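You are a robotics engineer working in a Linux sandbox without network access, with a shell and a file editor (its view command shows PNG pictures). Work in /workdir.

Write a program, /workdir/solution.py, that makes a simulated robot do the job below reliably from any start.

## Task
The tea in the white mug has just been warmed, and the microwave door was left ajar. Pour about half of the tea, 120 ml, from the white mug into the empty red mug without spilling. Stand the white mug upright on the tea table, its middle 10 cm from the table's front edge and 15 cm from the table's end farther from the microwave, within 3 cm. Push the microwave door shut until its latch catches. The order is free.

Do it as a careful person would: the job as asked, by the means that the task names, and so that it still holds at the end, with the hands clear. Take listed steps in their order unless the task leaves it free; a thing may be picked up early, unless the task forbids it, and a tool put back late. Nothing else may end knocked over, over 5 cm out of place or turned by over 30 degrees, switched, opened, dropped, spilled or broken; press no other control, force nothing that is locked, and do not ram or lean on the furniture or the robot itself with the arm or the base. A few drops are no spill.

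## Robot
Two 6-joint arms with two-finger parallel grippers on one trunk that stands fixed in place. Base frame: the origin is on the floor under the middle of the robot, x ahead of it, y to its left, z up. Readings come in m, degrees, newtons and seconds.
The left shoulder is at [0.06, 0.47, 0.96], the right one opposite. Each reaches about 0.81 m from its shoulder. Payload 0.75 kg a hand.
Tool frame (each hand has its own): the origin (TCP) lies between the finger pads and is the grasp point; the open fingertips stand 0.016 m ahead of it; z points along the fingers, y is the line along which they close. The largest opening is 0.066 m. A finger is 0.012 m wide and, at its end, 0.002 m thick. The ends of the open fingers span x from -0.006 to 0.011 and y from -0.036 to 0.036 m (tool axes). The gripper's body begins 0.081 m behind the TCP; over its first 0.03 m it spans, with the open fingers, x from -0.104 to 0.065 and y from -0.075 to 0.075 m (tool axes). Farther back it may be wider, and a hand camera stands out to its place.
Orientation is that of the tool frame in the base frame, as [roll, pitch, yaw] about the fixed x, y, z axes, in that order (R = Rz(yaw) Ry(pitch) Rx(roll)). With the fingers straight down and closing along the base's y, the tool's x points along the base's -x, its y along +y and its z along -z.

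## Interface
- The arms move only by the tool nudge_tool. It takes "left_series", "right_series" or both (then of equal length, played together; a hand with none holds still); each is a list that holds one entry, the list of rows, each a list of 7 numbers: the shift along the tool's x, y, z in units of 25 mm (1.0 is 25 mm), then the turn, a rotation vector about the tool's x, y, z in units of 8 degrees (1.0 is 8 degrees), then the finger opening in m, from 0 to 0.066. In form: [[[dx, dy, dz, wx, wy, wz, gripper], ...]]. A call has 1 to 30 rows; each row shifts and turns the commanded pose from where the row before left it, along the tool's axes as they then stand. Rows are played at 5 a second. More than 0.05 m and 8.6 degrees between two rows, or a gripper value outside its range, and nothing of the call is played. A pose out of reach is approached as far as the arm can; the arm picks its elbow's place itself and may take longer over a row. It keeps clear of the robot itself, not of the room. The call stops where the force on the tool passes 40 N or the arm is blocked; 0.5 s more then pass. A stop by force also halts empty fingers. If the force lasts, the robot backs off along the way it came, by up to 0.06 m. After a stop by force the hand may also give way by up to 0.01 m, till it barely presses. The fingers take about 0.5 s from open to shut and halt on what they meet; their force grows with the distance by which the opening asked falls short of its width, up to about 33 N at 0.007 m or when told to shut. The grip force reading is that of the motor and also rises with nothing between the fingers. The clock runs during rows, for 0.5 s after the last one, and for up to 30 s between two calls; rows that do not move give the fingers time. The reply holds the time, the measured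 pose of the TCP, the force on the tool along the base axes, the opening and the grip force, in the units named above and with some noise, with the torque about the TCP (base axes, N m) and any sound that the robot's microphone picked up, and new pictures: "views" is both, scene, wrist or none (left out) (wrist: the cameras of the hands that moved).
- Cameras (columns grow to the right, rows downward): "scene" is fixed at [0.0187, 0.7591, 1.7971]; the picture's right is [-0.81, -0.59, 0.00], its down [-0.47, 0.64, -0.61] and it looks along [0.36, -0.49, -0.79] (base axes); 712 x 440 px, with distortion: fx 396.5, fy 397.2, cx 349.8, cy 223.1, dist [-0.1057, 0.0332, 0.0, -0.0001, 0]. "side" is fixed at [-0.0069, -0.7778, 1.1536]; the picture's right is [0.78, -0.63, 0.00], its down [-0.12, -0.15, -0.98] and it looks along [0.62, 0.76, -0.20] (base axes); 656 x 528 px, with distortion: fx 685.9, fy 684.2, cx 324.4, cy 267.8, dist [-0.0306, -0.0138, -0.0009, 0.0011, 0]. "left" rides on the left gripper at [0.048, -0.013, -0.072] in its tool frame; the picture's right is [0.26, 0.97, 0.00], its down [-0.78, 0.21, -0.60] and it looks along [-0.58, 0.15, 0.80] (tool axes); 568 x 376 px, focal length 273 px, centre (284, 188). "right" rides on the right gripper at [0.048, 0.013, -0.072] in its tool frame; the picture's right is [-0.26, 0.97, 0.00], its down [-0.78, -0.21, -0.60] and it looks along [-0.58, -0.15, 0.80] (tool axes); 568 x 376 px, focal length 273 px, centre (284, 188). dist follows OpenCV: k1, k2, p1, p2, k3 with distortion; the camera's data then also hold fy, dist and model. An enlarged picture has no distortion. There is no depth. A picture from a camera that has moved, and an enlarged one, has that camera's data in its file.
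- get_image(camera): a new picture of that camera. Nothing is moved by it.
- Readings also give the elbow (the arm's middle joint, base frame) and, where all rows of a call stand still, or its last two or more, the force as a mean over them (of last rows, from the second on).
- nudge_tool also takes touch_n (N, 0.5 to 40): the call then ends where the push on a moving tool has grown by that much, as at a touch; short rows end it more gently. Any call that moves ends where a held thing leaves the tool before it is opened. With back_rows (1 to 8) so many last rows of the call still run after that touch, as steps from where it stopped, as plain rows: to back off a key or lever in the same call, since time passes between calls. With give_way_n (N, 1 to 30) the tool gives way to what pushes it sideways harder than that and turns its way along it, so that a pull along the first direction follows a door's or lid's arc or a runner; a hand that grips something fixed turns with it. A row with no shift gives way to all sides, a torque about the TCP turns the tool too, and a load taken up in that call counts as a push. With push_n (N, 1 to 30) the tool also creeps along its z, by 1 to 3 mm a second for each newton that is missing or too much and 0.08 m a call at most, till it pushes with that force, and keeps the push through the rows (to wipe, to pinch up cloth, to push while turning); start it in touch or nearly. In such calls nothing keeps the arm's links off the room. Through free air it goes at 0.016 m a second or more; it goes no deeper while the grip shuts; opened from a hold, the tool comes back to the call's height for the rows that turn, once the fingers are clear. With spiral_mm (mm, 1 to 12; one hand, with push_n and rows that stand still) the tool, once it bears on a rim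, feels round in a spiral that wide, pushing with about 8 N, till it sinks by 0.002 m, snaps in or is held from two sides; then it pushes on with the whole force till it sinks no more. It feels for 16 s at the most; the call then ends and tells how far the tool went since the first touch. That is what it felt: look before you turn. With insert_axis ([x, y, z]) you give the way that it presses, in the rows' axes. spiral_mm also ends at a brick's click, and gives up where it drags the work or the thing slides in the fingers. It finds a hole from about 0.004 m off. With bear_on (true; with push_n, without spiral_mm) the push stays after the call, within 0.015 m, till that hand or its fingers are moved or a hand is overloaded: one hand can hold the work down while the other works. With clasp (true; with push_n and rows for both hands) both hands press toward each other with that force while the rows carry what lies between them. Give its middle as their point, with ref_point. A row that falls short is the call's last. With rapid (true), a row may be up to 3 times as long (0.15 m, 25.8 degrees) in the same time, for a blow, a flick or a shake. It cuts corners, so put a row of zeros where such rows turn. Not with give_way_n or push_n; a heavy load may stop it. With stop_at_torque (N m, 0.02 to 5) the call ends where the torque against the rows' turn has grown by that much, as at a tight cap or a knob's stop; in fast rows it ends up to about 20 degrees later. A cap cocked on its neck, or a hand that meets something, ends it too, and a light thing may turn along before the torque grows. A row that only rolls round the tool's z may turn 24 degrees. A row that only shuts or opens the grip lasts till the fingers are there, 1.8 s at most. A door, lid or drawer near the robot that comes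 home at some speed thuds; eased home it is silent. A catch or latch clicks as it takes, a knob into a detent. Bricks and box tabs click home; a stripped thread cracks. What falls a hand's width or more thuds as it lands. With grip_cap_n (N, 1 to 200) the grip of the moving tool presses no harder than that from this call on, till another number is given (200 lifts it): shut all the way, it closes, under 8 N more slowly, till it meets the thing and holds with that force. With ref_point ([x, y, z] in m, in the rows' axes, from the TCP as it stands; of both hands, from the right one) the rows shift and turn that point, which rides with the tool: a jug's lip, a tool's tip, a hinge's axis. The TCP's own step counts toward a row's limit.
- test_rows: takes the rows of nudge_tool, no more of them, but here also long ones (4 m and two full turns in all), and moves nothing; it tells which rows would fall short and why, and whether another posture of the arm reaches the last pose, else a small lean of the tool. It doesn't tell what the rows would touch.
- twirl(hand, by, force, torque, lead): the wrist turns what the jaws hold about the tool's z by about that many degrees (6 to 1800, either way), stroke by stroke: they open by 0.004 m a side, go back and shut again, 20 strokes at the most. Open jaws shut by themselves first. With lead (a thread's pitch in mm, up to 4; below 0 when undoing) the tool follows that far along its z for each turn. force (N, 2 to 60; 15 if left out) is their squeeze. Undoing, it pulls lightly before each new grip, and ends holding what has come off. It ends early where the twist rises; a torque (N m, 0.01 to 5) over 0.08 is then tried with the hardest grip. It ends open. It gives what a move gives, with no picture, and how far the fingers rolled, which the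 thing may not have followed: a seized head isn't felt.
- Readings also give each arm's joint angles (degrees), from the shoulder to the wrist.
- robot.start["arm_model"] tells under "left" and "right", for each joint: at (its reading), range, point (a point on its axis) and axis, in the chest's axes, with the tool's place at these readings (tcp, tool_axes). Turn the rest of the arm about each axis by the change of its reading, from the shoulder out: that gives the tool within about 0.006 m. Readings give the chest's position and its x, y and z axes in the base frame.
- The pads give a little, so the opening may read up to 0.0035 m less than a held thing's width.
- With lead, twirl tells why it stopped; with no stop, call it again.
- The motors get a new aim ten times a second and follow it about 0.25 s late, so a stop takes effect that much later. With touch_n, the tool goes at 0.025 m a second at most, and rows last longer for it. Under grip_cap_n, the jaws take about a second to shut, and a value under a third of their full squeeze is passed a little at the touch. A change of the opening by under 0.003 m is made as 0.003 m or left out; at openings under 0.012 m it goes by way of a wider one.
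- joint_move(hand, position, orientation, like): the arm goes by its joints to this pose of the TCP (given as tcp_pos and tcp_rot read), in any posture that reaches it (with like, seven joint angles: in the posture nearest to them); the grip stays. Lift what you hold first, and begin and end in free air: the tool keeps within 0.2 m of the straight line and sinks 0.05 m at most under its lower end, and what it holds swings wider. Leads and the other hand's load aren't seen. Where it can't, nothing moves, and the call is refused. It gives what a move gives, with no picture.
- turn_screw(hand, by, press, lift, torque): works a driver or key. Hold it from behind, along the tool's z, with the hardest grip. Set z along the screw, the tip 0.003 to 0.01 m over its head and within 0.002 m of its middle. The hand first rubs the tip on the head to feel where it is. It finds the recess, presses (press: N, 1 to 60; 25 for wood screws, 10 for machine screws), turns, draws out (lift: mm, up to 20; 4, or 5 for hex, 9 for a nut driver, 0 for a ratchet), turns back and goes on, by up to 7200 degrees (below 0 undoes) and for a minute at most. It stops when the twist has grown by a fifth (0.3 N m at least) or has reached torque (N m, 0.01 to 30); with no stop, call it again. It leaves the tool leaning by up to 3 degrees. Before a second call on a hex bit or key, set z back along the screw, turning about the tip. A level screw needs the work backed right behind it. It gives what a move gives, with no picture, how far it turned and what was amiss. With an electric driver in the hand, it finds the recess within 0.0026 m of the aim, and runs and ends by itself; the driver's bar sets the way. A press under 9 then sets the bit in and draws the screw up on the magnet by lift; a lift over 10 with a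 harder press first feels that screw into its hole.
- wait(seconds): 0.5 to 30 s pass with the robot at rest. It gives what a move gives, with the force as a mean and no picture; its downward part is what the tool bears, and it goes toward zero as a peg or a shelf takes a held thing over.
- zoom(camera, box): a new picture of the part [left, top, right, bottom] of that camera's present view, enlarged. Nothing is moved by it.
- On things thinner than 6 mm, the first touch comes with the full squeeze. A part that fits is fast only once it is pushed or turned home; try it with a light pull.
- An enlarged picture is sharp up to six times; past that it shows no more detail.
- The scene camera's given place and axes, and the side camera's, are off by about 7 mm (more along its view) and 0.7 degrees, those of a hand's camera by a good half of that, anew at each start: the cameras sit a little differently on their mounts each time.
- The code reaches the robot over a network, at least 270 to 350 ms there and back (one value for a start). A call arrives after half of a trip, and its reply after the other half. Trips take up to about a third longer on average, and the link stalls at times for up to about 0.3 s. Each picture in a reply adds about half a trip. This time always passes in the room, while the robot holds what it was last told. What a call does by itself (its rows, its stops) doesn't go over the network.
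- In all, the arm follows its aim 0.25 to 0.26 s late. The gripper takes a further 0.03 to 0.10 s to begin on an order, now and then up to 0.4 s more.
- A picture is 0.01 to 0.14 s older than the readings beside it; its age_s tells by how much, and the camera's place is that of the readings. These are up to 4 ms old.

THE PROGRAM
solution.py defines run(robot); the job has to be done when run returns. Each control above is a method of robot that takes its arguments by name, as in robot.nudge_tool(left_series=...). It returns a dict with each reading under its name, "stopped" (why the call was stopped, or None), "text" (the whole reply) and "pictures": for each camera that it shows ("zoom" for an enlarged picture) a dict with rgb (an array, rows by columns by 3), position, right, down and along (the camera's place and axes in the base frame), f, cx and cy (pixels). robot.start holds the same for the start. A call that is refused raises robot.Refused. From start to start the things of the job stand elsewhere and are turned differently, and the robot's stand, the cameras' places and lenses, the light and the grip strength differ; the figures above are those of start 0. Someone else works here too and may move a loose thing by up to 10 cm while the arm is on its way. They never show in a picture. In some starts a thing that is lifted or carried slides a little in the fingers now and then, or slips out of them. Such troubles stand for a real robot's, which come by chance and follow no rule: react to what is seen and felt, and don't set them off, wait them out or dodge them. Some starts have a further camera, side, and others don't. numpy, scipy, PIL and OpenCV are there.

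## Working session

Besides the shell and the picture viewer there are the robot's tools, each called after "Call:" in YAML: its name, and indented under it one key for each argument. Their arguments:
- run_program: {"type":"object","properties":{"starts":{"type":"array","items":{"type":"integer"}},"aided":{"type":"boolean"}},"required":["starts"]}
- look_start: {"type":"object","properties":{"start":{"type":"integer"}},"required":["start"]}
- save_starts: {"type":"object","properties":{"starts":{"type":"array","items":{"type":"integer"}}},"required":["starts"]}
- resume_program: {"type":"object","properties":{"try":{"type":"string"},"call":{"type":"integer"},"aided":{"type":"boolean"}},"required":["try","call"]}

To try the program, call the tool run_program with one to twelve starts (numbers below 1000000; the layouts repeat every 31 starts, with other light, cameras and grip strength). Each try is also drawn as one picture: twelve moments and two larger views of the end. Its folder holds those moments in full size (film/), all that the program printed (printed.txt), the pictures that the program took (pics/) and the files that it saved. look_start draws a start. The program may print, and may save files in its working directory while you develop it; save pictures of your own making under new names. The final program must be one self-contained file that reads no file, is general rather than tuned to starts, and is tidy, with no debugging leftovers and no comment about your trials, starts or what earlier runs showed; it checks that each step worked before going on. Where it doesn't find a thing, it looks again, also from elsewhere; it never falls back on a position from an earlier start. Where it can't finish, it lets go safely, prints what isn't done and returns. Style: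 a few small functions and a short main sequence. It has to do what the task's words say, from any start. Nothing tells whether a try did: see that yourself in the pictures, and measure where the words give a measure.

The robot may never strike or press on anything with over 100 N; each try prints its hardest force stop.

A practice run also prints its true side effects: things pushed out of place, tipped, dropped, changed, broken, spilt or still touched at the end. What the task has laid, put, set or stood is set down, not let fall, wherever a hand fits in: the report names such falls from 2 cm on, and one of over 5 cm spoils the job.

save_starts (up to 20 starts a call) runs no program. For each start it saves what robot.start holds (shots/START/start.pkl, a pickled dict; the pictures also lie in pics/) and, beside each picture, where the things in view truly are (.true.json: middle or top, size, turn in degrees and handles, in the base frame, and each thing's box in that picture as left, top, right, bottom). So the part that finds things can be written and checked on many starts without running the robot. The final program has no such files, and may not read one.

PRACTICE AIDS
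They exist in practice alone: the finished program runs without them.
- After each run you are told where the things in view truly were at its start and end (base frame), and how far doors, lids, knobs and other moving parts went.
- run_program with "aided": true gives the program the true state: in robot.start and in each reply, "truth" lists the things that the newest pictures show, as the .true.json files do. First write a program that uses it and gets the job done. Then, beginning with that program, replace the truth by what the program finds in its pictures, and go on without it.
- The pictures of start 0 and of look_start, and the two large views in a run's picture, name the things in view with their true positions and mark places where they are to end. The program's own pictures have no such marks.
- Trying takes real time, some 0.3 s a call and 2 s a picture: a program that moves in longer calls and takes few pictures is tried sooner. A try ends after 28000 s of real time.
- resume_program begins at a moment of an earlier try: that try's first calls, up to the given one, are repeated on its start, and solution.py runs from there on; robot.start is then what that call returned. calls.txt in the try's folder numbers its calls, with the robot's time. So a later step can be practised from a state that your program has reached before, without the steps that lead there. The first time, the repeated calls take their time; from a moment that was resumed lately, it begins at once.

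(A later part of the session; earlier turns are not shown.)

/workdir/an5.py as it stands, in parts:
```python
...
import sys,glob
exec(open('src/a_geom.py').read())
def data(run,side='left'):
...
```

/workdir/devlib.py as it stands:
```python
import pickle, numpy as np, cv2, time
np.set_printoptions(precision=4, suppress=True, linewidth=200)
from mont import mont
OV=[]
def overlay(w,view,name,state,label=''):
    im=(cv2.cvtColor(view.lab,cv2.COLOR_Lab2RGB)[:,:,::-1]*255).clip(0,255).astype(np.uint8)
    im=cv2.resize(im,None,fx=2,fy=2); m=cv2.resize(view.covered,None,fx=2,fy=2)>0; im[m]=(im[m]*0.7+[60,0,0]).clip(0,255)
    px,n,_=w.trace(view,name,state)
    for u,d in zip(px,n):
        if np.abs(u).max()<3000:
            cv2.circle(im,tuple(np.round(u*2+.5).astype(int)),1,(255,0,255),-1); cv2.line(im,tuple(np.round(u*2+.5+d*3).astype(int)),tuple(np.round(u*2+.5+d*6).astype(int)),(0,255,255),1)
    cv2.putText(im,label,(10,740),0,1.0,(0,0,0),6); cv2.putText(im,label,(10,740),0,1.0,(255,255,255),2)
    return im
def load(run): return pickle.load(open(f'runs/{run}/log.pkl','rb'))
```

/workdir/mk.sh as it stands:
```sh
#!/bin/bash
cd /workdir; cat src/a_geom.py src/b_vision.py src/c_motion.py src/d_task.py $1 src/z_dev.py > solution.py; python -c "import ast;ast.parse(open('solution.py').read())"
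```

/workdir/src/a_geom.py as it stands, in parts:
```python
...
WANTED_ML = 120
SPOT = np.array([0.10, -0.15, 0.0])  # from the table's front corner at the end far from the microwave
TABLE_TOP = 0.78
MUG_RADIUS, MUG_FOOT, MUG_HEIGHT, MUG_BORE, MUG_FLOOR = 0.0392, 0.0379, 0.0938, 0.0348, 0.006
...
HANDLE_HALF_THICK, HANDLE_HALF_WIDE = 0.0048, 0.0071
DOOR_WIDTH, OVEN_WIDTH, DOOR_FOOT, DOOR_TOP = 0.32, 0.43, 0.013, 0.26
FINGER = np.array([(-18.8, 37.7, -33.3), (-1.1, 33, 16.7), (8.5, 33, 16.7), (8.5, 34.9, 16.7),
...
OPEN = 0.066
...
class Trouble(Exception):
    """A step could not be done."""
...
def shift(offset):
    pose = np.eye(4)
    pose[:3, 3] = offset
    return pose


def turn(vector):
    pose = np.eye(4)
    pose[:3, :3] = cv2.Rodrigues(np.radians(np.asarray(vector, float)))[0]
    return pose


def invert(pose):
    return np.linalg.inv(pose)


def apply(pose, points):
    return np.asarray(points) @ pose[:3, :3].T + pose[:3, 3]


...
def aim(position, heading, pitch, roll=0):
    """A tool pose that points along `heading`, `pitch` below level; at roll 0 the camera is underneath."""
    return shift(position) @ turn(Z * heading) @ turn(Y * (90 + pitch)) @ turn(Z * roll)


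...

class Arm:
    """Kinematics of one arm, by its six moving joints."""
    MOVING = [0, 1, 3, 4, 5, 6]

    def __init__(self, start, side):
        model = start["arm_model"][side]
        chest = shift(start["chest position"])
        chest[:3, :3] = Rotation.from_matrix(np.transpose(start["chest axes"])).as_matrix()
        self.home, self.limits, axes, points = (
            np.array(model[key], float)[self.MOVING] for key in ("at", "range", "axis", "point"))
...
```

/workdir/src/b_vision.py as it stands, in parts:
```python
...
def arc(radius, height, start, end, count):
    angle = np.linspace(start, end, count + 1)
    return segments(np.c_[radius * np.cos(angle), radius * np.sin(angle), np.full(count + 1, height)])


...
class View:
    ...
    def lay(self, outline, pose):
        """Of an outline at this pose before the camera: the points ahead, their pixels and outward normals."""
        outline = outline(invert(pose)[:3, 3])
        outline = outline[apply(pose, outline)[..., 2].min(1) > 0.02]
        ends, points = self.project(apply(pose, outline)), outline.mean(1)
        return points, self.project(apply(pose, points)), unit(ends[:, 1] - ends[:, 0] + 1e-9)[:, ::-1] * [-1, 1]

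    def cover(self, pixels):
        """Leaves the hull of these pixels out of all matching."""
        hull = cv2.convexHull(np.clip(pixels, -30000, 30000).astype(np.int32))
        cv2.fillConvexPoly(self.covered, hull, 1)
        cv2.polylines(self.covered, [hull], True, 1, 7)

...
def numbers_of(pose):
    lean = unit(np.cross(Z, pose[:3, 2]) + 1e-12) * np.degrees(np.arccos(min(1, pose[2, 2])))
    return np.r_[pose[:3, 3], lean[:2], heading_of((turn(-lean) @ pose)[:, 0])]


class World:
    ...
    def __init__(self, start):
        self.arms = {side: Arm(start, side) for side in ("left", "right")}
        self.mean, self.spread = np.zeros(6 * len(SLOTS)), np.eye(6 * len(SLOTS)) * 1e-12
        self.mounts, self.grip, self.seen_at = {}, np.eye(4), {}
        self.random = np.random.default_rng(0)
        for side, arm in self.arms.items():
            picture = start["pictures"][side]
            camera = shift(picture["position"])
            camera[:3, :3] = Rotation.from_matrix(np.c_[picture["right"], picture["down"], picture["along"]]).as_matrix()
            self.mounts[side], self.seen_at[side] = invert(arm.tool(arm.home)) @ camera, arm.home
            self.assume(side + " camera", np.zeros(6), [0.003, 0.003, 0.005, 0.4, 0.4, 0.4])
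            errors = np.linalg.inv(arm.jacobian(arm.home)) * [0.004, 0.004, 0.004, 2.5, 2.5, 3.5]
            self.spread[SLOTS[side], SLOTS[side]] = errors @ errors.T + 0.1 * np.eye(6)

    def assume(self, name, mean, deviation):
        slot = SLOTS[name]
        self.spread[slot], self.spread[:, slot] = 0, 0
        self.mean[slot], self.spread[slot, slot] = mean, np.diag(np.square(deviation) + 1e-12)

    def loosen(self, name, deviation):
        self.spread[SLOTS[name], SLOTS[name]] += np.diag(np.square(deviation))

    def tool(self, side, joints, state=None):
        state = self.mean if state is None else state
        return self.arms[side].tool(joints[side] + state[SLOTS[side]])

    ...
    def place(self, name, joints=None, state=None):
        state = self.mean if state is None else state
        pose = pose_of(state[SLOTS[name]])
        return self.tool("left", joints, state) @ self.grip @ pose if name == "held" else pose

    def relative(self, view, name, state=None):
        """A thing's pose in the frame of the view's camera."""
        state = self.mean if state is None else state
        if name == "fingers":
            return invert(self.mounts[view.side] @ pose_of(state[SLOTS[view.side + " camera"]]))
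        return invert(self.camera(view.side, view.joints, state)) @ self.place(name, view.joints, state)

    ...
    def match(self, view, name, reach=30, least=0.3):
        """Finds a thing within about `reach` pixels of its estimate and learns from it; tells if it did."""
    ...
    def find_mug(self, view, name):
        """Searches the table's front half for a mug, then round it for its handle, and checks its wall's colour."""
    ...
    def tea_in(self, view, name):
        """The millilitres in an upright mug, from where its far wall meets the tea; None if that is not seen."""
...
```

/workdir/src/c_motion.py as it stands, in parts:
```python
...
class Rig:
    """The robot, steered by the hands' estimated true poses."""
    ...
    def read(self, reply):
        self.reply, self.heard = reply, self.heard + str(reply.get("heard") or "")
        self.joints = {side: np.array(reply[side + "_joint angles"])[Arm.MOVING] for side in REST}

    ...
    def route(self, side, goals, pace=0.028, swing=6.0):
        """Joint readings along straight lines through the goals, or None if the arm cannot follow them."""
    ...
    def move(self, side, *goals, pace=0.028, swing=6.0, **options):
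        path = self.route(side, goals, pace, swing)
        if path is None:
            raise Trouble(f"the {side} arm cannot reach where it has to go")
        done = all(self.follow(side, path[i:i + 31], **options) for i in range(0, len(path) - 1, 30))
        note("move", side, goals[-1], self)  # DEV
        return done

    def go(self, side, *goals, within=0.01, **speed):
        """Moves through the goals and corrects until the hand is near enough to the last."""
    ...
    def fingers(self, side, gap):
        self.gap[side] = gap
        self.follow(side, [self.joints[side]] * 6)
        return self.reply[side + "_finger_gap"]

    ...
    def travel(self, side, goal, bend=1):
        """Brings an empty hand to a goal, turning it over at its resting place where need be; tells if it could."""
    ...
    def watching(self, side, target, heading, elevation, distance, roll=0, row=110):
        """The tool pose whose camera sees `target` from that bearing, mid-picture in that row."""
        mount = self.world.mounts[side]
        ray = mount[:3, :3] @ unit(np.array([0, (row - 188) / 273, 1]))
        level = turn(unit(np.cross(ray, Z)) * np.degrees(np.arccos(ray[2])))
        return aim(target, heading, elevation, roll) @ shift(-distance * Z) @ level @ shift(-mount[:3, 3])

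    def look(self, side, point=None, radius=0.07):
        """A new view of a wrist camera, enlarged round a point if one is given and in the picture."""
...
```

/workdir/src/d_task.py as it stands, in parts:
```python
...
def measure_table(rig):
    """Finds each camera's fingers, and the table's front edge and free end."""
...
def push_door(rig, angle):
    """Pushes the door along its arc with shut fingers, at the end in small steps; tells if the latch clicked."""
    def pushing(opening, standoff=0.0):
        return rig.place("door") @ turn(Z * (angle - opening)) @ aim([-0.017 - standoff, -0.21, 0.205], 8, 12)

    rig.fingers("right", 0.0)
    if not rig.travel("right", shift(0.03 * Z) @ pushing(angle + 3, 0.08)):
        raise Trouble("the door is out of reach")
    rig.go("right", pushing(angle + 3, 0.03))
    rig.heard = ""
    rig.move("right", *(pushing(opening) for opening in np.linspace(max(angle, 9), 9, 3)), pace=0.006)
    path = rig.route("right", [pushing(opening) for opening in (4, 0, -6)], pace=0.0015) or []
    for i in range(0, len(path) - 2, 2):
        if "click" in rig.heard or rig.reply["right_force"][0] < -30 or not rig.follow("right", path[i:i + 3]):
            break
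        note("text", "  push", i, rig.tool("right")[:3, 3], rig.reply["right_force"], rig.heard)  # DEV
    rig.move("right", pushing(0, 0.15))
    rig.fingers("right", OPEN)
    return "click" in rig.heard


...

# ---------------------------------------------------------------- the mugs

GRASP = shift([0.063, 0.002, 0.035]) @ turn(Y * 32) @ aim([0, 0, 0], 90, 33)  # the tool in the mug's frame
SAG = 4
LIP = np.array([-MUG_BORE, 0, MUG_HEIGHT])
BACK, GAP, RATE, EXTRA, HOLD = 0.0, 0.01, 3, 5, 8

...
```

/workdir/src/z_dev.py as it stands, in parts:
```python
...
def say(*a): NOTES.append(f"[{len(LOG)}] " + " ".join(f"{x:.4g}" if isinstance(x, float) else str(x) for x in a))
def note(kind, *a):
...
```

```bash
cd /workdir; python - <<'E'
p='src/d_task.py'; s=open(p).read()
a=s.index("    rig.heard = \"\""); b=s.index("    rig.move(\"right\", pushing(0, 0.15))")
s=s[:a]+'''    rig.heard = ""
    rig.move("right", *(pushing(opening) for opening in np.linspace(max(angle, 9), 9, 3)), pace=0.006)
    for opening in np.arange(8, -7, -0.8):
        if "click" in rig.heard or rig.reply["right_force"][0] < -28 or not rig.move("right", pushing(opening), pace=0.003):
            break
        note("text", "  push", opening, rig.tool("right")[:3, 3], rig.reply["right_force"], rig.heard)  # DEV
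'''+s[b:]
a=s.index("# ---------------------------------------------------------------- the mugs")
s=s[:a]+'''# ---------------------------------------------------------------- finding and taking the mugs

GRASP = shift([0.063, 0.002, 0.035]) @ turn(Y * 32) @ aim([0, 0, 0], 90, 33)  # the tool in the mug's frame


def search(rig, side, name, stations, *bearing):
    """Looks for a mug from one station along the table after another."""
    for along in stations:
        if rig.travel(side, rig.watching(side, apply(rig.place("table"), [0.1, along, 0.05]), *bearing)):
            view = rig.look(side)
            rig.world.match(view, "table", 30, 0.15)
            if rig.world.find_mug(view, name):
                return True
    return False


def watch_red(rig):
    """Finds the red mug and stations the right hand where its camera will see the pouring."""
    for bearing in (60, 45, 75):
        if search(rig, "right", "red", (-0.42, -0.55, -0.3), bearing, 52, 0.38, 160, 215):
            target = apply(rig.place("red"), 0.11 * Z) - 0.03 * X
            poses = [rig.watching("right", target, heading, 55, 0.36, 160, 230) for heading in (85, 75, 65, 55)]
            rig.go("right", next((pose for pose in poses if rig.route("right", [pose])), rig.tool("right")), within=0.02)
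            view = rig.look("right")
            rig.world.match(view, "table", 15, 0.15)
            if rig.world.match(view, "red", 15):
                return
    raise Trouble("the red mug was not found")


def inspect_white(rig):
    """Finds the white mug and tells how many millilitres it holds."""
    for bearing in (-60, -45, -75):
        if search(rig, "left", "white", (-0.2, -0.08, -0.34, -0.45), bearing, 55, 0.33, 0, 130):
            middle = apply(rig.place("white"), 0.06 * Z)
            rig.travel("left", rig.watching("left", middle, bearing, 58, 0.28, row=100))
            view = rig.look("left", middle, 0.08)
            rig.world.loosen("white", [0.005, 0.005, 0, 0, 0, 5])
            tea = rig.world.match(view, "white") and rig.world.tea_in(view, "white")
            if tea:
                return tea
    raise Trouble("the white mug and its tea were not found")


def grasp_white(rig):
    """Passes one finger through the white mug's handle and shuts the hand, unless the mug has been moved."""
    def approach(standoff):
        return rig.place("white") @ GRASP @ shift(-standoff * Z)

    if not rig.travel("left", shift(0.05 * Z) @ approach(0.16), -1):
        raise Trouble("the white mug's handle is out of reach")
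    for lift, standoff in ((0.05, 0.16), (0, 0.13), (0, 0.065)):
        rig.go("left", shift(lift * Z) @ approach(standoff), within=0.005 + lift)
        rig.world.loosen("white", [0.008, 0.008, 0.002, 0, 0, 4])
        if not rig.world.match(rig.look("left"), "white"):
            return
    rig.fingers("left", 0.028)
    for standoff in (0.045, 0.028, 0.012, 0):
        rig.go("left", approach(standoff), within=0.002, pace=0.008)
    rig.holding = HANDLE_GAP[0] < rig.fingers("left", 0.0) < HANDLE_GAP[1]
    note("text", "gap", rig.reply["left_finger_gap"], rig.reply["left_grip_force"])  # DEV


def let_go(rig):
    """Opens the left hand, draws it out of the handle and raises it."""
    pose, rig.holding = rig.tool("left"), False
    rig.fingers("left", max(0.026, rig.gap["left"]))
    rig.move("left", pose @ shift(-0.06 * Z), pace=0.008)
    rig.fingers("left", OPEN)
    rig.move("left", shift(0.07 * Z) @ pose @ shift(-0.14 * Z))


def with_mug(rig, poses):
    """The left hand's poses that put the held mug at these poses."""
    if not rig.holding:
        raise Trouble("the white mug slipped out of the hand")
    hold = invert(rig.place("held")) @ rig.tool("left")
    return [pose @ hold for pose in poses]


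def carry(rig, *poses, within=0.005):
    rig.go("left", *with_mug(rig, poses), within=within, pace=0.012, swing=3)


def take_white(rig):
    """Lifts the white mug by its handle and tells how many millilitres it holds."""
    for _ in range(4):
        tea = inspect_white(rig)
        grasp_white(rig)
        if rig.holding:
            mug = rig.place("white")
            rig.world.assume("held", numbers_of(turn(Z * 8)), [0.005, 0.008, 0.006, 3, 4, 6])
            rig.move("left", *with_mug(rig, [shift(0.015 * Z) @ mug @ turn(Z * 8)]), pace=0.003)
        if rig.holding:
            carry(rig, shift(0.125 * Z) @ mug, within=0.02)
            return tea
        let_go(rig)
    raise Trouble("the white mug could not be taken")


def check_held(rig, view):
    """Measures anew how the white mug sits in the fingers; tells if it could."""
    for slide in (1, 4):
        rig.world.loosen("held", slide * np.array([0.002, 0.002, 0.002, 1.5, 2, 1.5]))
        if rig.world.match(view, "held", 25 + 15 * slide):
            return True
    return False


# ---------------------------------------------------------------- pouring

LIP = np.array([-MUG_BORE, 0, MUG_HEIGHT])
BACK, EXTRA = 0.002, 4


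def left_in_mug(tilt):
    """The millilitres that a mug holds at this tilt."""
    x = np.linspace(-MUG_BORE, MUG_BORE, 201)
    depth = np.maximum(0, MUG_HEIGHT - MUG_FLOOR - (x + MUG_BORE) * np.tan(np.radians(tilt)))
    return 1e6 * (2 * np.sqrt(np.maximum(0, MUG_BORE ** 2 - x ** 2)) * depth).sum() * (x[1] - x[0])


def tilt_for(millilitres):
    tilts = np.arange(80, 0, -0.5)
    return np.interp(millilitres, [left_in_mug(tilt) for tilt in tilts], tilts)


def pouring(rig, tilt, gap):
    """The white mug's pose with its lip over the red mug, as low as leaves that gap to its rim and handle."""
    centre, heading = apply(rig.place("red"), MUG_HEIGHT * Z), min(15, 0.7 * tilt - 10)
    mug = shift(centre) @ turn(Z * heading) @ shift(-BACK * X) @ turn(Y * tilt) @ turn(Z * 180) @ shift(-LIP)
    rings = [arc(radius, height, 0, 2 * np.pi, 36)[:, 0] for radius, height in ((MUG_RADIUS, 0), (0.062, -0.015), (0.072, -0.026))]
    while True:
        x, y, z = apply(invert(mug), centre + np.concatenate(rings)).T
        beside, beyond = np.hypot(x, y) - MUG_RADIUS, np.abs(z - MUG_HEIGHT / 2) - MUG_HEIGHT / 2
        if np.hypot(np.maximum(beside, 0), np.maximum(beyond, 0)).min() > gap:
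            return mug
        mug = shift(0.001 * Z) @ mug


def tilt_to(rig, tilt, gap):
    """Tilts the white mug slowly over the red one."""
    now = np.degrees(np.arccos(min(1, rig.place("held")[2, 2])))
    steps = np.linspace(now, tilt, 2 + int(abs(tilt - now) / 8))[1:]
    carry(rig, *(pouring(rig, step, gap) for step in steps), within=gap / 4)


def line_up(rig, tilt):
    """Brings the tea near the lip, over the red mug; tells if that mug is still in its place."""
    for step, gap in ((0, 0.03), (tilt, 0.026), (tilt, 0.014)):
        tilt_to(rig, step, gap)
        view = rig.look("right", apply(rig.place("held") + rig.place("red"), 0.05 * Z) / 2, 0.125)
        if not check_held(rig, view):
            raise Trouble("the white mug is not seen in the hand")
        view.cover(view.lay(body_outline, rig.world.relative(view, "held"))[1])
        rig.world.loosen("red", [0.003, 0.003, 0, 0, 0, 0])
        if not rig.world.match(view, "red", 20):
            return False
    return True


def pour(rig, tea, rest):
    """Tips the mug in one brisk stroke, since a trickle runs down its wall; tells if the red mug was there for it."""
    first, peak = tilt_for(tea) - 8, tilt_for(rest) + EXTRA
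    try:
        if not line_up(rig, first):
            return False
        rise = [pouring(rig, tilt, 0.01) for tilt in np.arange(peak, first, -3)[::-1]]
        dwell = [pouring(rig, peak, gap) for gap in np.linspace(0.01, 0.016, 8)]
        back = [pouring(rig, tilt, 0.022) for tilt in np.arange(peak - 6, first, -6)]
        note("text", "POUR", tea, first, peak, BACK, np.degrees(np.arccos(rig.place("held")[2, 2])))  # DEV
        rig.move("left", *with_mug(rig, rise + dwell + back), pace=0.04, swing=7)
        return True
    finally:
        tilt_to(rig, 0, 0.035)
        carry(rig, shift(0.125 * Z) @ spot(rig), within=0.02)


def tea_in_red(rig):
    """The millilitres in the red mug."""
    for _ in range(2):
        view = rig.look("right", apply(rig.place("red"), 0.06 * Z))
        rig.world.loosen("red", [0.003, 0.003, 0, 0, 0, 0])
        tea = rig.world.match(view, "red", 15) and rig.world.tea_in(view, "red")
        note("text", "RED", tea)  # DEV
        if tea:
            return tea
        watch_red(rig)
    raise Trouble("no tea is seen in the red mug")


def serve(rig):
    watch_red(rig)
    tea = take_white(rig)
    rest = tea - WANTED_ML
    for _ in range(5):
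        if not pour(rig, tea, rest):
            watch_red(rig)
            continue
        missing = WANTED_ML - tea_in_red(rig)
        if missing < -20:
            raise Trouble(f"about {-missing:.0f} ml too much ran out")
        if missing < 14:
            return
        rest -= missing
    raise Trouble("the red mug did not get its share")


# ---------------------------------------------------------------- standing the mug on its spot

def spot(rig):
    """The white mug's pose on its spot; its middle is taken a little towards its handle."""
    return rig.place("table") @ shift(SPOT) @ turn(Z * 180) @ shift(-MIDDLE * X)


def set_down(rig, place):
    """Lowers the white mug until the table bears it, and lets go."""
    carry(rig, shift(0.125 * Z) @ place, shift(0.035 * Z) @ place)
    check_held(rig, rig.look("right", apply(rig.place("held"), 0.05 * Z), 0.09))
    carry(rig, shift(0.025 * Z) @ place)
    stalls = 0
    for _ in range(14):
        height = rig.place("held")[2, 3] - TABLE_TOP
        free = rig.move("left", *with_mug(rig, [shift((height - 0.005) * Z) @ place]), pace=0.002)
        stalls = stalls + 1 if rig.place("held")[2, 3] - TABLE_TOP > height - 0.0012 else 0
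        note("text", "  down", height, rig.place("held")[2, 3], rig.reply["left_force"])  # DEV
        if not free or stalls > (height > 0.008):
            break
    rig.world.assume("white", numbers_of(place), [0.012, 0.012, 0, 0, 0, 8])
    let_go(rig)


def stand_white(rig):
    for _ in range(3):
        if not rig.holding:
            take_white(rig)
        set_down(rig, spot(rig))
        view = rig.look("left")
        rig.world.match(view, "table", 15, 0.15)
        if not rig.world.match(view, "white"):
            inspect_white(rig)
        miss = apply(rig.place("white"), MIDDLE * X) - apply(rig.place("table"), SPOT)
        note("text", "placed", miss)  # DEV
        if np.linalg.norm(miss) < 0.018:
            return
    raise Trouble("the white mug does not stay on its spot")


def run(robot):
    rig = Rig(robot)
    measure_table(rig)
    for job, step in (("shutting the microwave", shut_door), ("pouring the tea", serve), ("standing the white mug", stand_white)):
        try:
            step(rig)
        except (Trouble, robot.Refused) as trouble:
            print(f"Not done: {job}, because {trouble}.")
            say(traceback.format_exc())  # DEV
'''
open(p,'w').write(s)
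p='src/a_geom.py'; s=open(p).read()
s=s.replace("DOOR_WIDTH, OVEN_WIDTH, DOOR_FOOT, DOOR_TOP = 0.32, 0.43, 0.013, 0.26","HANDLE_GAP = (0.004, 0.014)  # the fingers' opening on the handle\nMIDDLE = 0.008\nDOOR_WIDTH, DOOR_FOOT = 0.32, 0.013")
s=s.replace("MIDDLE = 0.008","MIDDLE = 0.006")
s=s.replace('''    """Kinematics of one arm''','''    """Kinematics of one arm''')
s=s.replace('''class Arm:''','''GRASP = shift([0.063, 0.002, 0.035]) @ turn(Y * 32) @ aim([0, 0, 0], 90, 33)  # the tool in the mug's frame


class Arm:''')
open(p,'w').write(s)
p='src/d_task.py'; s=open(p).read()
s=s.replace('''GRASP = shift([0.063, 0.002, 0.035]) @ turn(Y * 32) @ aim([0, 0, 0], 90, 33)  # the tool in the mug's frame


''','')
open(p,'w').write(s)
p='src/b_vision.py'; s=open(p).read()
s=s.replace("self.mounts, self.grip, self.seen_at = {}, np.eye(4), {}","self.mounts, self.seen_at = {}, {}")
s=s.replace('''        return self.tool("left", joints, state) @ self.grip @ pose if name == "held" else pose''','''        if name == "held":  # its numbers tell how the mug has shifted and turned in the fingers, about the TCP
            return self.tool("left", joints, state) @ invert(GRASP) @ shift(GRASP[:3, 3]) @ pose @ shift(-GRASP[:3, 3])
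        return pose''')
open(p,'w').write(s)
p='src/c_motion.py'; s=open(p).read()
s=s.replace('''        self.joints = {side: np.array(reply''','''        self.holding = self.holding and reply["left_finger_gap"] > HANDLE_GAP[0]
        self.joints = {side: np.array(reply''')
open(p,'w').write(s)
E
grep -n "held" src/*.py | grep -n "assume\|turn(Z \* 8)"
```

```text
8:src/d_task.py:157:            rig.world.assume("held", numbers_of(turn(Z * 8)), [0.005, 0.008, 0.006, 3, 4, 6])
```

```bash
cd /workdir; python - <<'E'
p='src/d_task.py'; s=open(p).read()
s=s.replace('''            mug = rig.place("white")
            rig.world.assume("held", numbers_of(turn(Z * 8)), [0.005, 0.008, 0.006, 3, 4, 6])
            rig.move("left", *with_mug(rig, [shift(0.015 * Z) @ mug @ turn(Z * 8)]), pace=0.003)
        if rig.holding:
            carry(rig, shift(0.125 * Z) @ mug, within=0.02)
''','''            rig.world.assume("held", [0, 0, 0, 2, -4, 8], [0.005, 0.006, 0.005, 3, 4, 6])
            rig.move("left", shift(0.015 * Z) @ rig.tool("left"), pace=0.003)
        if rig.holding:
            carry(rig, shift(0.125 * Z) @ rig.place("white"), within=0.02)
''')
open(p,'w').write(s)
E
cat > x1.py <<'E'

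import os
START = int(os.getcwd().split("start")[-1]) if "start" in os.getcwd() else -1
if START == 62: BACK, EXTRA = 0.09, 28
E
./mk.sh x1.py
```

```text
(no output)
```

Call:
run_program:
  starts: [62,36,42,7,51,56]
  aided: true

```text
start 62: the program ran to its end; ended at 141 s after 76 calls; force stops 0; side effects: spilled 203 ml or g; something was spilt; picture: runs/010_start62/film.png
truly, at the start (base frame, m): mug middle [0.539, 0.204, 0.827], turned -180.0 degrees; mug middle [0.503, 0.049, 0.827], turned -36.0 degrees; tea table top [0.56, 0.05, 0.78], turned 90.0 degrees; microwave door middle [0.602, -0.029, 0.916], turned to 20.0 degrees (shut 0.0, open 100.0); teaspoon middle [0.51, -0.125, 0.787], turned -90.0 degrees; microwave power dial middle [0.631, -0.253, 0.967], turned to 180.0 degrees (shut 0.0, open 180.0); microwave timer dial middle [0.631, -0.253, 0.874], turned to 0.0 degrees (shut 0.0, open 300.0)
truly, at the end (base frame, m): mug middle [0.543, 0.329, 0.827], turned -178.0 degrees; mug middle [0.503, 0.049, 0.827], turned -36.0 degrees; tea table top [0.56, 0.05, 0.78], turned 90.0 degrees; microwave door middle [0.658, -0.034, 0.916], turned to -0.0 degrees (shut 0.0, open 100.0); microwave power dial middle [0.631, -0.253, 0.967], turned to 180.0 degrees (shut 0.0, open 180.0); kettle switch middle [0.713, 0.293, 0.818], turned to 0.0 degrees (shut 0.0, open 14.0); teaspoon middle [0.51, -0.125, 0.787], turned -90.0 degrees; microwave timer dial middle [0.631, -0.253, 0.874], turned to 0.0 degrees (shut 0.0, open 300.0); mug middle [0.8, -0.032, 1.087], turned 90.0 degrees; kettle lid middle [0.81, 0.345, 0.995], turned to -0.0 degrees (shut 0.0, open 82.0); kettle middle [0.81, 0.317, 0.894], turned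 -90.0 degrees; kettle base middle [0.81, 0.348, 0.791], turned -90.0 degrees; sponge middle [0.611, -0.324, 0.796]
truly, parts that move: microwave door turns from 0 (shut) to 100 (open) degrees: 20 at the start, -0 to 20 on the way, -0 at the end; microwave power dial turns from 0 (shut) to 180 (open) degrees: 180 at the start, 180 to 180 on the way, 180 at the end; microwave timer dial turns from 0 (shut) to 300 (open) degrees: 0 at the start, 0 to 0 on the way, 0 at the end; kettle lid turns from 0 (shut) to 82 (open) degrees: -0 at the start, -0 to -0 on the way, -0 at the end; kettle switch turns from 0 (shut) to 14 (open) degrees: 0 at the start, 0 to 0 on the way, 0 at the end; microwave turntable turns from 0 (shut) to 90 (open) degrees: 0 at the start, 0 to 0 on the way, 0 at the end
Not done: pouring the tea, because no tea is seen in the red mug.

start 36: the program ran to its end; ended at 142 s after 77 calls; force stops 2, the hardest at 40 N; side effects: mug was pushed out of place; picture: runs/010_start36/film.png
truly, at the start (base frame, m): mug middle [0.547, 0.023, 0.827], turned 180.0 degrees; mug middle [0.495, -0.114, 0.827], turned -173.0 degrees; microwave door middle [0.602, -0.129, 0.916], turned to 20.0 degrees (shut 0.0, open 100.0); microwave power dial middle [0.63, -0.353, 0.967], turned to 180.0 degrees (shut 0.0, open 180.0); teaspoon middle [0.51, -0.289, 0.787], turned -90.0 degrees; microwave timer dial middle [0.63, -0.353, 0.874], turned to 0.0 degrees (shut 0.0, open 300.0); sponge middle [0.611, -0.424, 0.796]
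truly, at the end (base frame, m): mug middle [0.539, 0.24, 0.827], turned 171.0 degrees; mug middle [0.538, -0.105, 0.827], turned 145.0 degrees; tea table top [0.56, -0.05, 0.78], turned 90.0 degrees; microwave door middle [0.658, -0.134, 0.916], turned to -0.0 degrees (shut 0.0, open 100.0); microwave power dial middle [0.63, -0.353, 0.967], turned to 180.0 degrees (shut 0.0, open 180.0); microwave timer dial middle [0.63, -0.353, 0.874], turned to 0.0 degrees (shut 0.0, open 300.0); kettle switch middle [0.713, 0.193, 0.818], turned to 0.0 degrees (shut 0.0, open 14.0); teaspoon middle [0.51, -0.289, 0.787], turned -90.0 degrees; mug middle [0.8, -0.132, 1.087], turned 90.0 degrees; kettle lid middle [0.811, 0.245, 0.995], turned to -0.0 degrees (shut 0.0, open 82.0); kettle middle [0.81, 0.217, 0.894], turned -90.0 degrees; sponge middle [0.611, -0.424, 0.796]; kettle base middle [0.81, 0.248, 0.791], turned -90.0 degrees
truly, parts that move: microwave door turns from 0 (shut) to 100 (open) degrees: 20 at the start, -0 to 20 on the way, -0 at the end; microwave power dial turns from 0 (shut) to 180 (open) degrees: 180 at the start, 180 to 180 on the way, 180 at the end; microwave timer dial turns from 0 (shut) to 300 (open) degrees: 0 at the start, 0 to 0 on the way, 0 at the end; kettle lid turns from 0 (shut) to 82 (open) degrees: -0 at the start, -0 to -0 on the way, -0 at the end; kettle switch turns from 0 (shut) to 14 (open) degrees: 0 at the start, 0 to 0 on the way, 0 at the end; microwave turntable turns from 0 (shut) to 90 (open) degrees: 0 at the start, 0 to 0 on the way, 0 at the end
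Not done: pouring the tea, because the left arm was stopped: stopped in row 6 (left hand): the force on the tool passed its limit at 40 N (the readings are from after the stop); the commanded pose is now the measured one.

start 42: the program ran to its end; ended at 154 s after 85 calls; force stops 0; side effects: none; picture: runs/010_start42/film.png
truly, at the start (base frame, m): mug middle [0.595, 0.126, 0.827], turned 180.0 degrees; mug middle [0.581, 0.004, 0.827], turned -110.0 degrees; tea table top [0.61, 0.05, 0.78], turned 90.0 degrees; microwave door middle [0.652, -0.029, 0.916], turned to 20.0 degrees (shut 0.0, open 100.0); teaspoon middle [0.56, -0.166, 0.787], turned -90.0 degrees
truly, at the end (base frame, m): mug middle [0.596, 0.357, 0.827], turned -179.0 degrees; mug middle [0.581, 0.004, 0.827], turned -110.0 degrees; tea table top [0.61, 0.05, 0.78], turned 90.0 degrees; microwave door middle [0.708, -0.034, 0.916], turned to -0.0 degrees (shut 0.0, open 100.0); microwave power dial middle [0.68, -0.253, 0.967], turned to 180.0 degrees (shut 0.0, open 180.0); mug middle [0.85, -0.032, 1.087], turned 90.0 degrees; microwave timer dial middle [0.68, -0.253, 0.874], turned to 0.0 degrees (shut 0.0, open 300.0); kettle switch middle [0.763, 0.293, 0.818], turned to 0.0 degrees (shut 0.0, open 14.0); teaspoon middle [0.56, -0.166, 0.787], turned -90.0 degrees; kettle lid middle [0.861, 0.345, 0.995], turned to -0.0 degrees (shut 0.0, open 82.0); kettle middle [0.86, 0.317, 0.894], turned -90.0 degrees; kettle base middle [0.86, 0.348, 0.791], turned -90.0 degrees; sponge middle [0.661, -0.324, 0.796]; microwave turntable middle [0.843, -0.042, 0.828], turned to 0.0 degrees (shut 0.0, open 90.0)
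truly, parts that move: microwave door turns from 0 (shut) to 100 (open) degrees: 20 at the start, -0 to 20 on the way, -0 at the end; kettle switch turns from 0 (shut) to 14 (open) degrees: 0 at the start, 0 to 0 on the way, 0 at the end; kettle lid turns from 0 (shut) to 82 (open) degrees: -0 at the start, -0 to -0 on the way, -0 at the end; microwave power dial turns from 0 (shut) to 180 (open) degrees: 180 at the start, 180 to 180 on the way, 180 at the end; microwave timer dial turns from 0 (shut) to 300 (open) degrees: 0 at the start, 0 to 0 on the way, 0 at the end; microwave turntable turns from 0 (shut) to 90 (open) degrees: 0 at the start, 0 to 0 on the way, 0 at the end

start 7: the program ran to its end; ended at 144 s after 79 calls; force stops 0; side effects: none; picture: runs/010_start7/film.png
truly, at the start (base frame, m): mug middle [0.534, 0.212, 0.827], turned 180.0 degrees; mug middle [0.513, -0.05, 0.827], turned -23.0 degrees; tea table top [0.56, -0.05, 0.78], turned 90.0 degrees; microwave door middle [0.602, -0.129, 0.916], turned to 20.0 degrees (shut 0.0, open 100.0); teaspoon middle [0.51, -0.2, 0.787], turned -90.0 degrees
truly, at the end (base frame, m): mug middle [0.547, 0.238, 0.827], turned -179.0 degrees; mug middle [0.513, -0.05, 0.827], turned -23.0 degrees; tea table top [0.56, -0.05, 0.78], turned 90.0 degrees; microwave door middle [0.658, -0.134, 0.916], turned to -0.0 degrees (shut 0.0, open 100.0); microwave power dial middle [0.63, -0.353, 0.967], turned to 180.0 degrees (shut 0.0, open 180.0); kettle switch middle [0.713, 0.193, 0.818], turned to 0.0 degrees (shut 0.0, open 14.0); teaspoon middle [0.51, -0.2, 0.787], turned -90.0 degrees; microwave timer dial middle [0.63, -0.353, 0.874], turned to 0.0 degrees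 (shut 0.0, open 300.0); mug middle [0.8, -0.132, 1.087], turned 90.0 degrees; kettle lid middle [0.811, 0.245, 0.995], turned to -0.0 degrees (shut 0.0, open 82.0); kettle middle [0.81, 0.217, 0.894], turned -90.0 degrees; kettle base middle [0.81, 0.248, 0.791], turned -90.0 degrees; sponge middle [0.611, -0.424, 0.796]
truly, parts that move: microwave door turns from 0 (shut) to 100 (open) degrees: 20 at the start, -0 to 20 on the way, -0 at the end; kettle lid turns from 0 (shut) to 82 (open) degrees: -0 at the start, -0 to -0 on the way, -0 at the end; kettle switch turns from 0 (shut) to 14 (open) degrees: 0 at the start, 0 to 0 on the way, 0 at the end; microwave power dial turns from 0 (shut) to 180 (open) degrees: 180 at the start, 180 to 180 on the way, 180 at the end; microwave timer dial turns from 0 (shut) to 300 (open) degrees: 0 at the start, 0 to 0 on the way, 0 at the end; microwave turntable turns from 0 (shut) to 90 (open) degrees: 0 at the start, 0 to 0 on the way, 0 at the end

start 51: the program ran to its end; ended at 55 s after 33 calls; force stops 0; side effects: none; picture: runs/010_start51/film.png
truly, at the start (base frame, m): mug middle [0.526, 0.019, 0.827], turned 180.0 degrees; mug middle [0.511, -0.107, 0.827], turned -139.0 degrees; microwave door middle [0.602, -0.129, 0.916], turned to 20.0 degrees (shut 0.0, open 100.0); microwave power dial middle [0.63, -0.353, 0.967], turned to 180.0 degrees (shut 0.0, open 180.0); teaspoon middle [0.51, -0.273, 0.787], turned -90.0 degrees
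truly, at the end (base frame, m): mug middle [0.526, 0.019, 0.827], turned 180.0 degrees; mug middle [0.511, -0.107, 0.827], turned -139.0 degrees; tea table top [0.56, -0.05, 0.78], turned 90.0 degrees; microwave door middle [0.658, -0.134, 0.916], turned to -0.0 degrees (shut 0.0, open 100.0); microwave power dial middle [0.63, -0.353, 0.967], turned to 180.0 degrees (shut 0.0, open 180.0); microwave timer dial middle [0.63, -0.353, 0.874], turned to 0.0 degrees (shut 0.0, open 300.0); kettle lid middle [0.811, 0.245, 0.995], turned to -0.0 degrees (shut 0.0, open 82.0); kettle switch middle [0.713, 0.193, 0.818], turned to 0.0 degrees (shut 0.0, open 14.0); teaspoon middle [0.51, -0.273, 0.787], turned -90.0 degrees; mug middle [0.8, -0.132, 1.087], turned 90.0 degrees; kettle middle [0.81, 0.217, 0.894], turned -90.0 degrees; sponge middle [0.611, -0.424, 0.796]; kettle base middle [0.81, 0.248, 0.791], turned -90.0 degrees; microwave turntable middle [0.793, -0.142, 0.828], turned to 0.0 degrees (shut 0.0, open 90.0)
truly, parts that move: microwave door turns from 0 (shut) to 100 (open) degrees: 20 at the start, 0 to 20 on the way, -0 at the end; microwave power dial turns from 0 (shut) to 180 (open) degrees: 180 at the start, 180 to 180 on the way, 180 at the end; kettle lid turns from 0 (shut) to 82 (open) degrees: -0 at the start, -0 to -0 on the way, -0 at the end; kettle switch turns from 0 (shut) to 14 (open) degrees: 0 at the start, 0 to 0 on the way, 0 at the end; microwave timer dial turns from 0 (shut) to 300 (open) degrees: 0 at the start, 0 to 0 on the way, 0 at the end; microwave turntable turns from 0 (shut) to 90 (open) degrees: 0 at the start, 0 to 0 on the way, 0 at the end
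Not done: pouring the tea, because the white mug's handle is out of reach.
Not done: standing the white mug, because the white mug's handle is out of reach.

start 56: the program ran to its end; ended at 144 s after 84 calls; force stops 0; side effects: none; picture: runs/010_start56/film.png
truly, at the start (base frame, m): mug middle [0.6, 0.262, 0.827], turned 180.0 degrees; mug middle [0.617, 0.067, 0.827], turned -101.0 degrees; tea table top [0.61, 0.05, 0.78], turned 90.0 degrees; microwave door middle [0.652, -0.029, 0.916], turned to 20.0 degrees (shut 0.0, open 100.0); teaspoon middle [0.56, -0.137, 0.787], turned -90.0 degrees; microwave power dial middle [0.68, -0.253, 0.967], turned to 180.0 degrees (shut 0.0, open 180.0)
truly, at the end (base frame, m): mug middle [0.591, 0.349, 0.827], turned 174.0 degrees; mug middle [0.617, 0.067, 0.827], turned -100.0 degrees; microwave door middle [0.708, -0.034, 0.916], turned to -0.0 degrees (shut 0.0, open 100.0); microwave power dial middle [0.68, -0.253, 0.967], turned to 180.0 degrees (shut 0.0, open 180.0); mug middle [0.85, -0.032, 1.087], turned 90.0 degrees; microwave timer dial middle [0.68, -0.253, 0.874], turned to 0.0 degrees (shut 0.0, open 300.0); kettle switch middle [0.763, 0.293, 0.818], turned to 0.0 degrees (shut 0.0, open 14.0); teaspoon middle [0.56, -0.137, 0.787], turned -90.0 degrees; kettle lid middle [0.861, 0.345, 0.995], turned to -0.0 degrees (shut 0.0, open 82.0); microwave turntable middle [0.843, -0.042, 0.828], turned to 0.0 degrees (shut 0.0, open 90.0); kettle middle [0.86, 0.317, 0.894], turned -90.0 degrees; kettle base middle [0.86, 0.348, 0.791], turned -90.0 degrees; sponge middle [0.661, -0.324, 0.796]
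truly, parts that move: microwave door turns from 0 (shut) to 100 (open) degrees: 20 at the start, -0 to 20 on the way, -0 at the end; microwave power dial turns from 0 (shut) to 180 (open) degrees: 180 at the start, 180 to 180 on the way, 180 at the end; kettle switch turns from 0 (shut) to 14 (open) degrees: 0 at the start, 0 to 0 on the way, 0 at the end; kettle lid turns from 0 (shut) to 82 (open) degrees: -0 at the start, -0 to -0 on the way, -0 at the end; microwave timer dial turns from 0 (shut) to 300 (open) degrees: 0 at the start, 0 to 0 on the way, 0 at the end; microwave turntable turns from 0 (shut) to 90 (open) degrees: 0 at the start, 0 to 0 on the way, 0 at the end
```

```bash
cd /workdir; for s in 62 7 42 56; do echo "== $s"; grep -E "POUR|RED|level|placed|door after|gap|held|wall" runs/010_start$s/notes.txt | cut -c1-190 | sed 's/  */ /g; s/match //'; done; echo 36; sed -n '/POUR/,/Traceback/p' runs/010_start36/notes.txt | cut -c1-230| sed 's/  */ /g'; grep -B12 POUR runs/010_start36/notes.txt | cut -c1-230| sed 's/  */ /g'; echo 51; grep -B8 -m1 Traceback runs/010_start51/notes.txt | cut -c1-200| sed 's/  */ /g'
```

```text
== 62
[14] door after -0.3496 True
[16] wall red [44. 49. 50. 51. 52. 52. 53.]
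[20] wall white [66. 71. 73. 74. 74. 74. 74.]
[22] level 15 white 59.5 step 24.35
[39] gap 0.0092 33.2
[43] 19 held 0.59 0.94 [ 0.3636 0.0918 0.8779 3.5124 -0.8544 161.657 ] [ 0.0025 -0.0094 -0.0016 -1.4812 -4.2582 -0.7418]
[45] 21 held 0.38 0.96 [ 0.3286 0.0194 0.8209 -9.8456 32.3464 -164.9819] [ 0. -0.0056 0.0009 -0.3145 -1.6748 -1.2812]
[47] 23 held 0.36 0.97 [ 0.3184 0.0165 0.8183 -9.4767 34.9494 -164.8435] [-0.0001 -0.006 0.0012 0.017 -1.376 -1.2337]
[47] POUR 203.5 36.57 93.86 0.09 36.22
[52] level 26 red 63.75 step 4.206
[52] RED None
[54] wall red [47. 52. 53. 54. 55. 55. 56.]
[57] level 32 red 64.75 step 4.389
[57] RED None
[59] wall red [48. 51. 52. 53. 54. 55. 55.]
[63] 37 held 1.00 0.63 [ 0.5495 0.3535 0.8042 9.9319 2.0747 -169.5401] [ 0.0064 -0.0038 -0.004 -8.923 -2.176 8.3343]
[76] placed [ 0.0114 -0.0012 -0. ]
== 7
[27] door after 0.07161 True
[29] wall red [46. 49. 51. 52. 52. 52. 53.]
[33] wall white [61. 65. 69. 71. 71. 71. 72.]
[35] level 15 white 59.5 step 24.14
[52] gap 0.0095 25
[56] 19 held 1.00 0.81 [ 0.4541 -0.0405 0.9088 2.4023 -1.1479 162.4329] [ 0.0021 -0.0024 0.0011 -0.271 -4.0058 0.7538]
[58] 21 held 0.93 0.71 [ 0.4133 -0.0676 0.9144 -10.8114 35.6818 -165.62 ] [ 0.0001 -0.005 0.0023 1.6389 -4.1198 -0.1047]
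[61] 23 held 0.99 0.74 [ 0.4144 -0.0672 0.9004 -9.5427 35.1722 -164.7517] [ 0. -0.0061 0.0028 1.8382 -3.8374 0.0557]
[61] POUR 203.5 36.57 69.86 0.002 36.41
[65] level 26 red 35.75 step 18.27
[65] RED 113.2
[67] 27 held 1.00 0.77 [ 0.5575 0.2319 0.8119 0.1795 -1.315 179.0578] [ 0.0016 -0.0056 0.0007 2.1015 -2.2985 -0.4401]
[79] placed [ 0.0071 -0.0048 -0. ]
== 42
[26] door after 0.1608 True
[28] wall red [-10. -10. -9. -9. -8. 2. 29.]
[30] wall red [40. 41. 42. 43. 44. 45. 45.]
[32] wall red [25. 30. 32. 33. 35. 36. 37.]
[34] wall red [40. 42. 44. 46. 47. 48. 48.]
[36] wall red [40. 40. 42. 43. 44. 44. 45.]
[38] wall red [57. 58. 56. 59. 58. 53. 49.]
[42] wall white [61. 64. 67. 69. 69. 70. 71.]
[44] level 24 white 59.5 step 26.47
[62] gap 0.0088 19.7
[66] 28 held 0.94 0.81 [ 0.5469 0.03 0.9053 1.024 -0.5097 173.9996] [ 0.0042 0.0053 -0.0007 1.0573 -3.8765 12.7588]
[68] 30 held 0.83 0.74 [ 0.5064 0.0043 0.9152 -8.7505 35.5759 -162.7459] [ 0.0023 0.0029 -0.001 0.8568 -4.1097 15.3932]
[70] 32 held 0.96 0.78 [ 0.5127 0.0013 0.9004 -9.2321 35.2902 -165.2404] [ 0.0022 0.0032 0.0002 0.7799 -3.9859 15.3031]
[70] POUR 203.5 36.57 69.86 0.002 36.45
[74] level 35 red 38.5 step 19.01
[74] RED 123.6
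[76] 36 held 1.00 0.85 [ 0.6106 0.3563 0.8173 3.3399 -0.2361 -179.8944] [ 0.0024 0.003 0.0031 -2.2277 -4.9282 15.269 ]
[85] placed [0.0052 0.0094 0. ]
== 56
[30] door after 0.9791 True
[32] wall red [40. 43. 46. 48. 49. 50. 51.]
[36] wall white [69. 73. 76. 77. 77. 76. 76.]
[38] level 15 white 59.25 step 25.37
[58] gap 0.0095 26.9
[62] 19 held 1.00 0.76 [ 0.5787 0.0816 0.9058 3.0502 -0.6681 162.2368] [ 0.0006 0.0002 0.0005 -0.8878 -4.4933 0.6029]
[64] 21 held 0.92 0.75 [ 0.54 0.0606 0.9171 -11.1463 34.7868 -165.5399] [-0.0015 0.0001 0.0013 1.0358 -4.168 -0.3434]
[66] 23 held 0.93 0.76 [ 0.537 0.0575 0.9 -9.7384 36.0237 -164.5717] [-0.0022 -0.0005 0.0012 1.1267 -4.4052 -0.1688]
[66] POUR 202.6 36.78 70.04 0.002 37.36
[70] level 26 red 37 step 18.88
[70] RED 117.9
[72] 27 held 1.00 0.87 [ 0.6015 0.3318 0.8148 -0.1924 -1.4653 179.4384] [ 0.0005 0.0014 0.0028 1.5476 -2.9806 -0.0361]
[84] placed [ 0.0019 0.0028 -0. ]
36
[57] POUR 203.5 36.57 69.86 0.002 36.76
[58] mv l t 104.4 [ 0.405 -0.152 0.973] err [ 12.5 2.2 -18.5] [-4.3 24. -0.2] q [ 50. 56. 38. -128. -51. 147.] F [-19.1, 20.7, -5.0] 0.0087 stopped in row 23 (left hand): the force on the tool passed its limit at 40 N
[59] mv l t 106.3 [ 0.416 -0.104 0.938] err [ -4.4 -44.6 9. ] [ 0.5 61. 24.2] q [ 51. 54. 42. -131. -49. 146.] F [-17.1, 18.4, -4.0] 0.0087 stopped in row 6 (left hand): the force on the tool passed its limit at 40 N 
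[59] Traceback (most recent call last):
[49] mv l t 83.4 [0.504 0.008 0.828] err [ 0.2 -0.2 -5.2] [0.3 1.1 0.6] q [ 36. 46. 86. -75. -30. 18.] F [10.6, -7.0, -17.3] 0.0087 
[50] mv l t 86.3 [0.504 0.011 0.94 ] err [-1.2 1. -0.7] [ 0.1 -0.3 0. ] q [ 34. 34. 83. -101. -37. 39.] F [0.9, -2.6, -15.6] 0.0087 
[51] mv l t 89.6 [ 0.418 -0.096 0.939] err [-0.2 -3.2 4.6] [ 0. -0.3 0.2] q [ 47. 40. 72. -108. -35. 50.] F [-14.0, 16.1, -2.6] 0.0087 
[52] match 19 held 1.00 0.80 [ 0.4831 -0.1031 0.9112 1.655 -1.2131 163.3003] [ 0.0008 -0.0086 0.0014 0.2781 -3.5623 0.8632]
[52] match 20 red 0.80 0.77 [ 0.5165 -0.1115 0.78 0. 0. -0.7986] 
[53] mv l t 94.9 [ 0.408 -0.152 0.982] err [-2.6 -2.2 4.1] [-0.3 -0.7 -0.4] q [ 55. 44. 54. -145. -32. 138.] F [-16.9, 22.9, -5.9] 0.0087 
[54] match 21 held 0.98 0.73 [ 0.4398 -0.135 0.9207 -10.9107 34.5345 -165.2217] [-0.0006 -0.0074 0.0049 1.9337 -3.6819 0.331 ]
[54] match 22 red 0.73 0.85 [ 0.5162 -0.1121 0.78 0. 0. -1.1832] 
[55] mv l t 97 [ 0.404 -0.152 0.962] err [-3.2 -1.5 3.1] [-0.1 -0.3 -0.3] q [ 56. 44. 55. -145. -31. 138.] F [1.5, 0.4, 2.1] 0.0087 
[56] mv l t 98.1 [ 0.404 -0.152 0.962] err [-0.7 -0.4 -1.2] [-0.1 0.3 0. ] q [ 56. 45. 55. -145. -31. 138.] F [-11.4, 13.0, -3.4] 0.0087 
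[57] match 23 held 0.99 0.72 [ 0.4321 -0.1349 0.8991 -9.7769 35.4302 -164.6598] [-0.0002 -0.0076 0.0051 2.1766 -3.5554 0.5644]
[57] match 24 red 0.69 0.87 [ 0.5162 -0.112 0.78 0. 0. -0.5842] 
[57] POUR 203.5 36.57 69.86 0.002 36.76
51
[27] match 10 table 0.82 0.96 [ 0.4575 0.3895 0.78 0. 0. -0.0896] 
[27] match 11 red 1.00 0.66 [ 0.5295 -0.0953 0.78 0. 0. -1.644 ] 
[28] mv l t 50.6 [0.498 0.3 1.038] err [-2.5 -2.3 1.3] [ 0. 0.1 -0.2] q [ 17. 17. 71. 9. 86. -49.] F [-14.6, 5.4, -5.5] 0.066 
[29] match 12 table 0.35 0.92 [0.4551 0.3889 0.78 0. 0. 0.0809] 
[29] wall white [45. 49. 52. 53. 53. 54. 54.]
[29] match 13 white 0.70 0.98 [ 0.5473 0.0115 0.78 0. 0. -50.0967] 
[30] match 14 white 0.78 0.94 [ 0.5474 0.0113 0.78 0. 0. -51.5721] 
[30] level 15 white 59.75 step 20.91
[30] Traceback (most recent call last):
```

```bash
cd /workdir; cat > an6.py <<'E'
from an5 import *
rows=[]
for run in sorted(glob.glob('runs/009*')+glob.glob('runs/010*')):
    run=run[5:]; S,LOG=load(run)
    for side in ('left','right'):
        F0=np.array(S[side+'_force'])
        for i,(n,kw,r) in enumerate(LOG):
            if side+'_force' in r:
                F=np.array(r[side+'_force'])
                if side+'_series' in kw: rows.append((np.linalg.norm(F-F0),np.linalg.norm(F),run,side,i+1,bool(r['stopped']),r[side+'_joint angles'][3]))
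                F0=F
print('largest changes'); [print('%.0f %.0f'%r[:2],r[2:]) for r in sorted(rows)[::-1][:6]]
print('largest abs'); [print('%.0f %.0f'%r[:2],r[2:]) for r in sorted(rows,key=lambda r:-r[1])[:8]]
# stiffness fit
T=[];L=[]
for run in sorted(glob.glob('runs/009*')+glob.glob('runs/010*')):
    S,LOG=load(run[5:])
    for d in data(run[5:]):
        r=LOG[d['i']-1][2]; J=d['J'].copy(); J[:3]*=57.3
        T.append(J.T@np.r_[r['left_force'],r['left_torque']]); L.append(d['Q'][-1]-d['q'])
T=np.array(T);L=np.array(L)
for j in range(6):
    a,b=np.polyfit(L[:,j],T[:,j],1); print(j,'K',a,'b',b,'res',np.std(T[:,j]-a*L[:,j]-b),'range',np.percentile(T[:,j],[2,98]))
arm=Arm(S,'left'); print(arm.points, arm.tip[:3,3], arm.home)
E
OMP_NUM_THREADS=1 python an6.py
```

```text
largest changes
58 30 ('009_start40', 'left', 37, False, 49.4)
56 30 ('009_start48', 'left', 56, False, 68.3)
54 25 ('009_start40', 'left', 49, False, 56.9)
54 28 ('010_start62', 'right', 10, False, 63.8)
53 28 ('009_start42', 'right', 10, False, 57.5)
53 24 ('009_start48', 'left', 58, False, 74.3)
largest abs
23 34 ('009_start36', 'left', 62, False, 54.9)
27 31 ('009_start48', 'left', 48, False, 71.3)
56 30 ('009_start48', 'left', 56, False, 68.3)
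6 30 ('009_start40', 'left', 47, False, 29.8)
58 30 ('009_start40', 'left', 37, False, 49.4)
14 29 ('009_start36', 'left', 57, False, 55.6)
8 29 ('010_start36', 'left', 53, False, 54.0)
11 29 ('010_start36', 'left', 58, True, 37.5)
0 K -0.23027405879912324 b 0.5475329622794856 res 1.6690324176145812 range [-3.3123  3.0467]
1 K -2.1403738159173393 b -1.3976239929678949 res 1.131636968032091 range [-2.6207  8.1436]
2 K -3.9923507434684398 b -0.5228317647965878 res 1.3386035884142657 range [-2.4405  6.0352]
3 K -0.2955140438656512 b -0.41921453140931403 res 0.744458384904291 range [-1.7838  0.9394]
4 K -1.3096181747112563 b -0.5300359289043142 res 2.0066609587989235 range [-3.4403  3.8433]
5 K -0.15155904992045693 b 0.03702949044352577 res 0.10344430729495363 range [-0.1274  0.3266]
[[0.0599 0.4701 0.9121]
 [0.0599 0.4701 0.9601]
 [0.1183 0.5138 1.2571]
 [0.2783 0.6335 1.264 ]
 [0.3583 0.6934 1.2675]
 [0.3549 0.6911 1.1628]] [0.3519 0.6889 1.0679] [-36.81   2.56  85.47  -0.09  94.24 -36.77]
```

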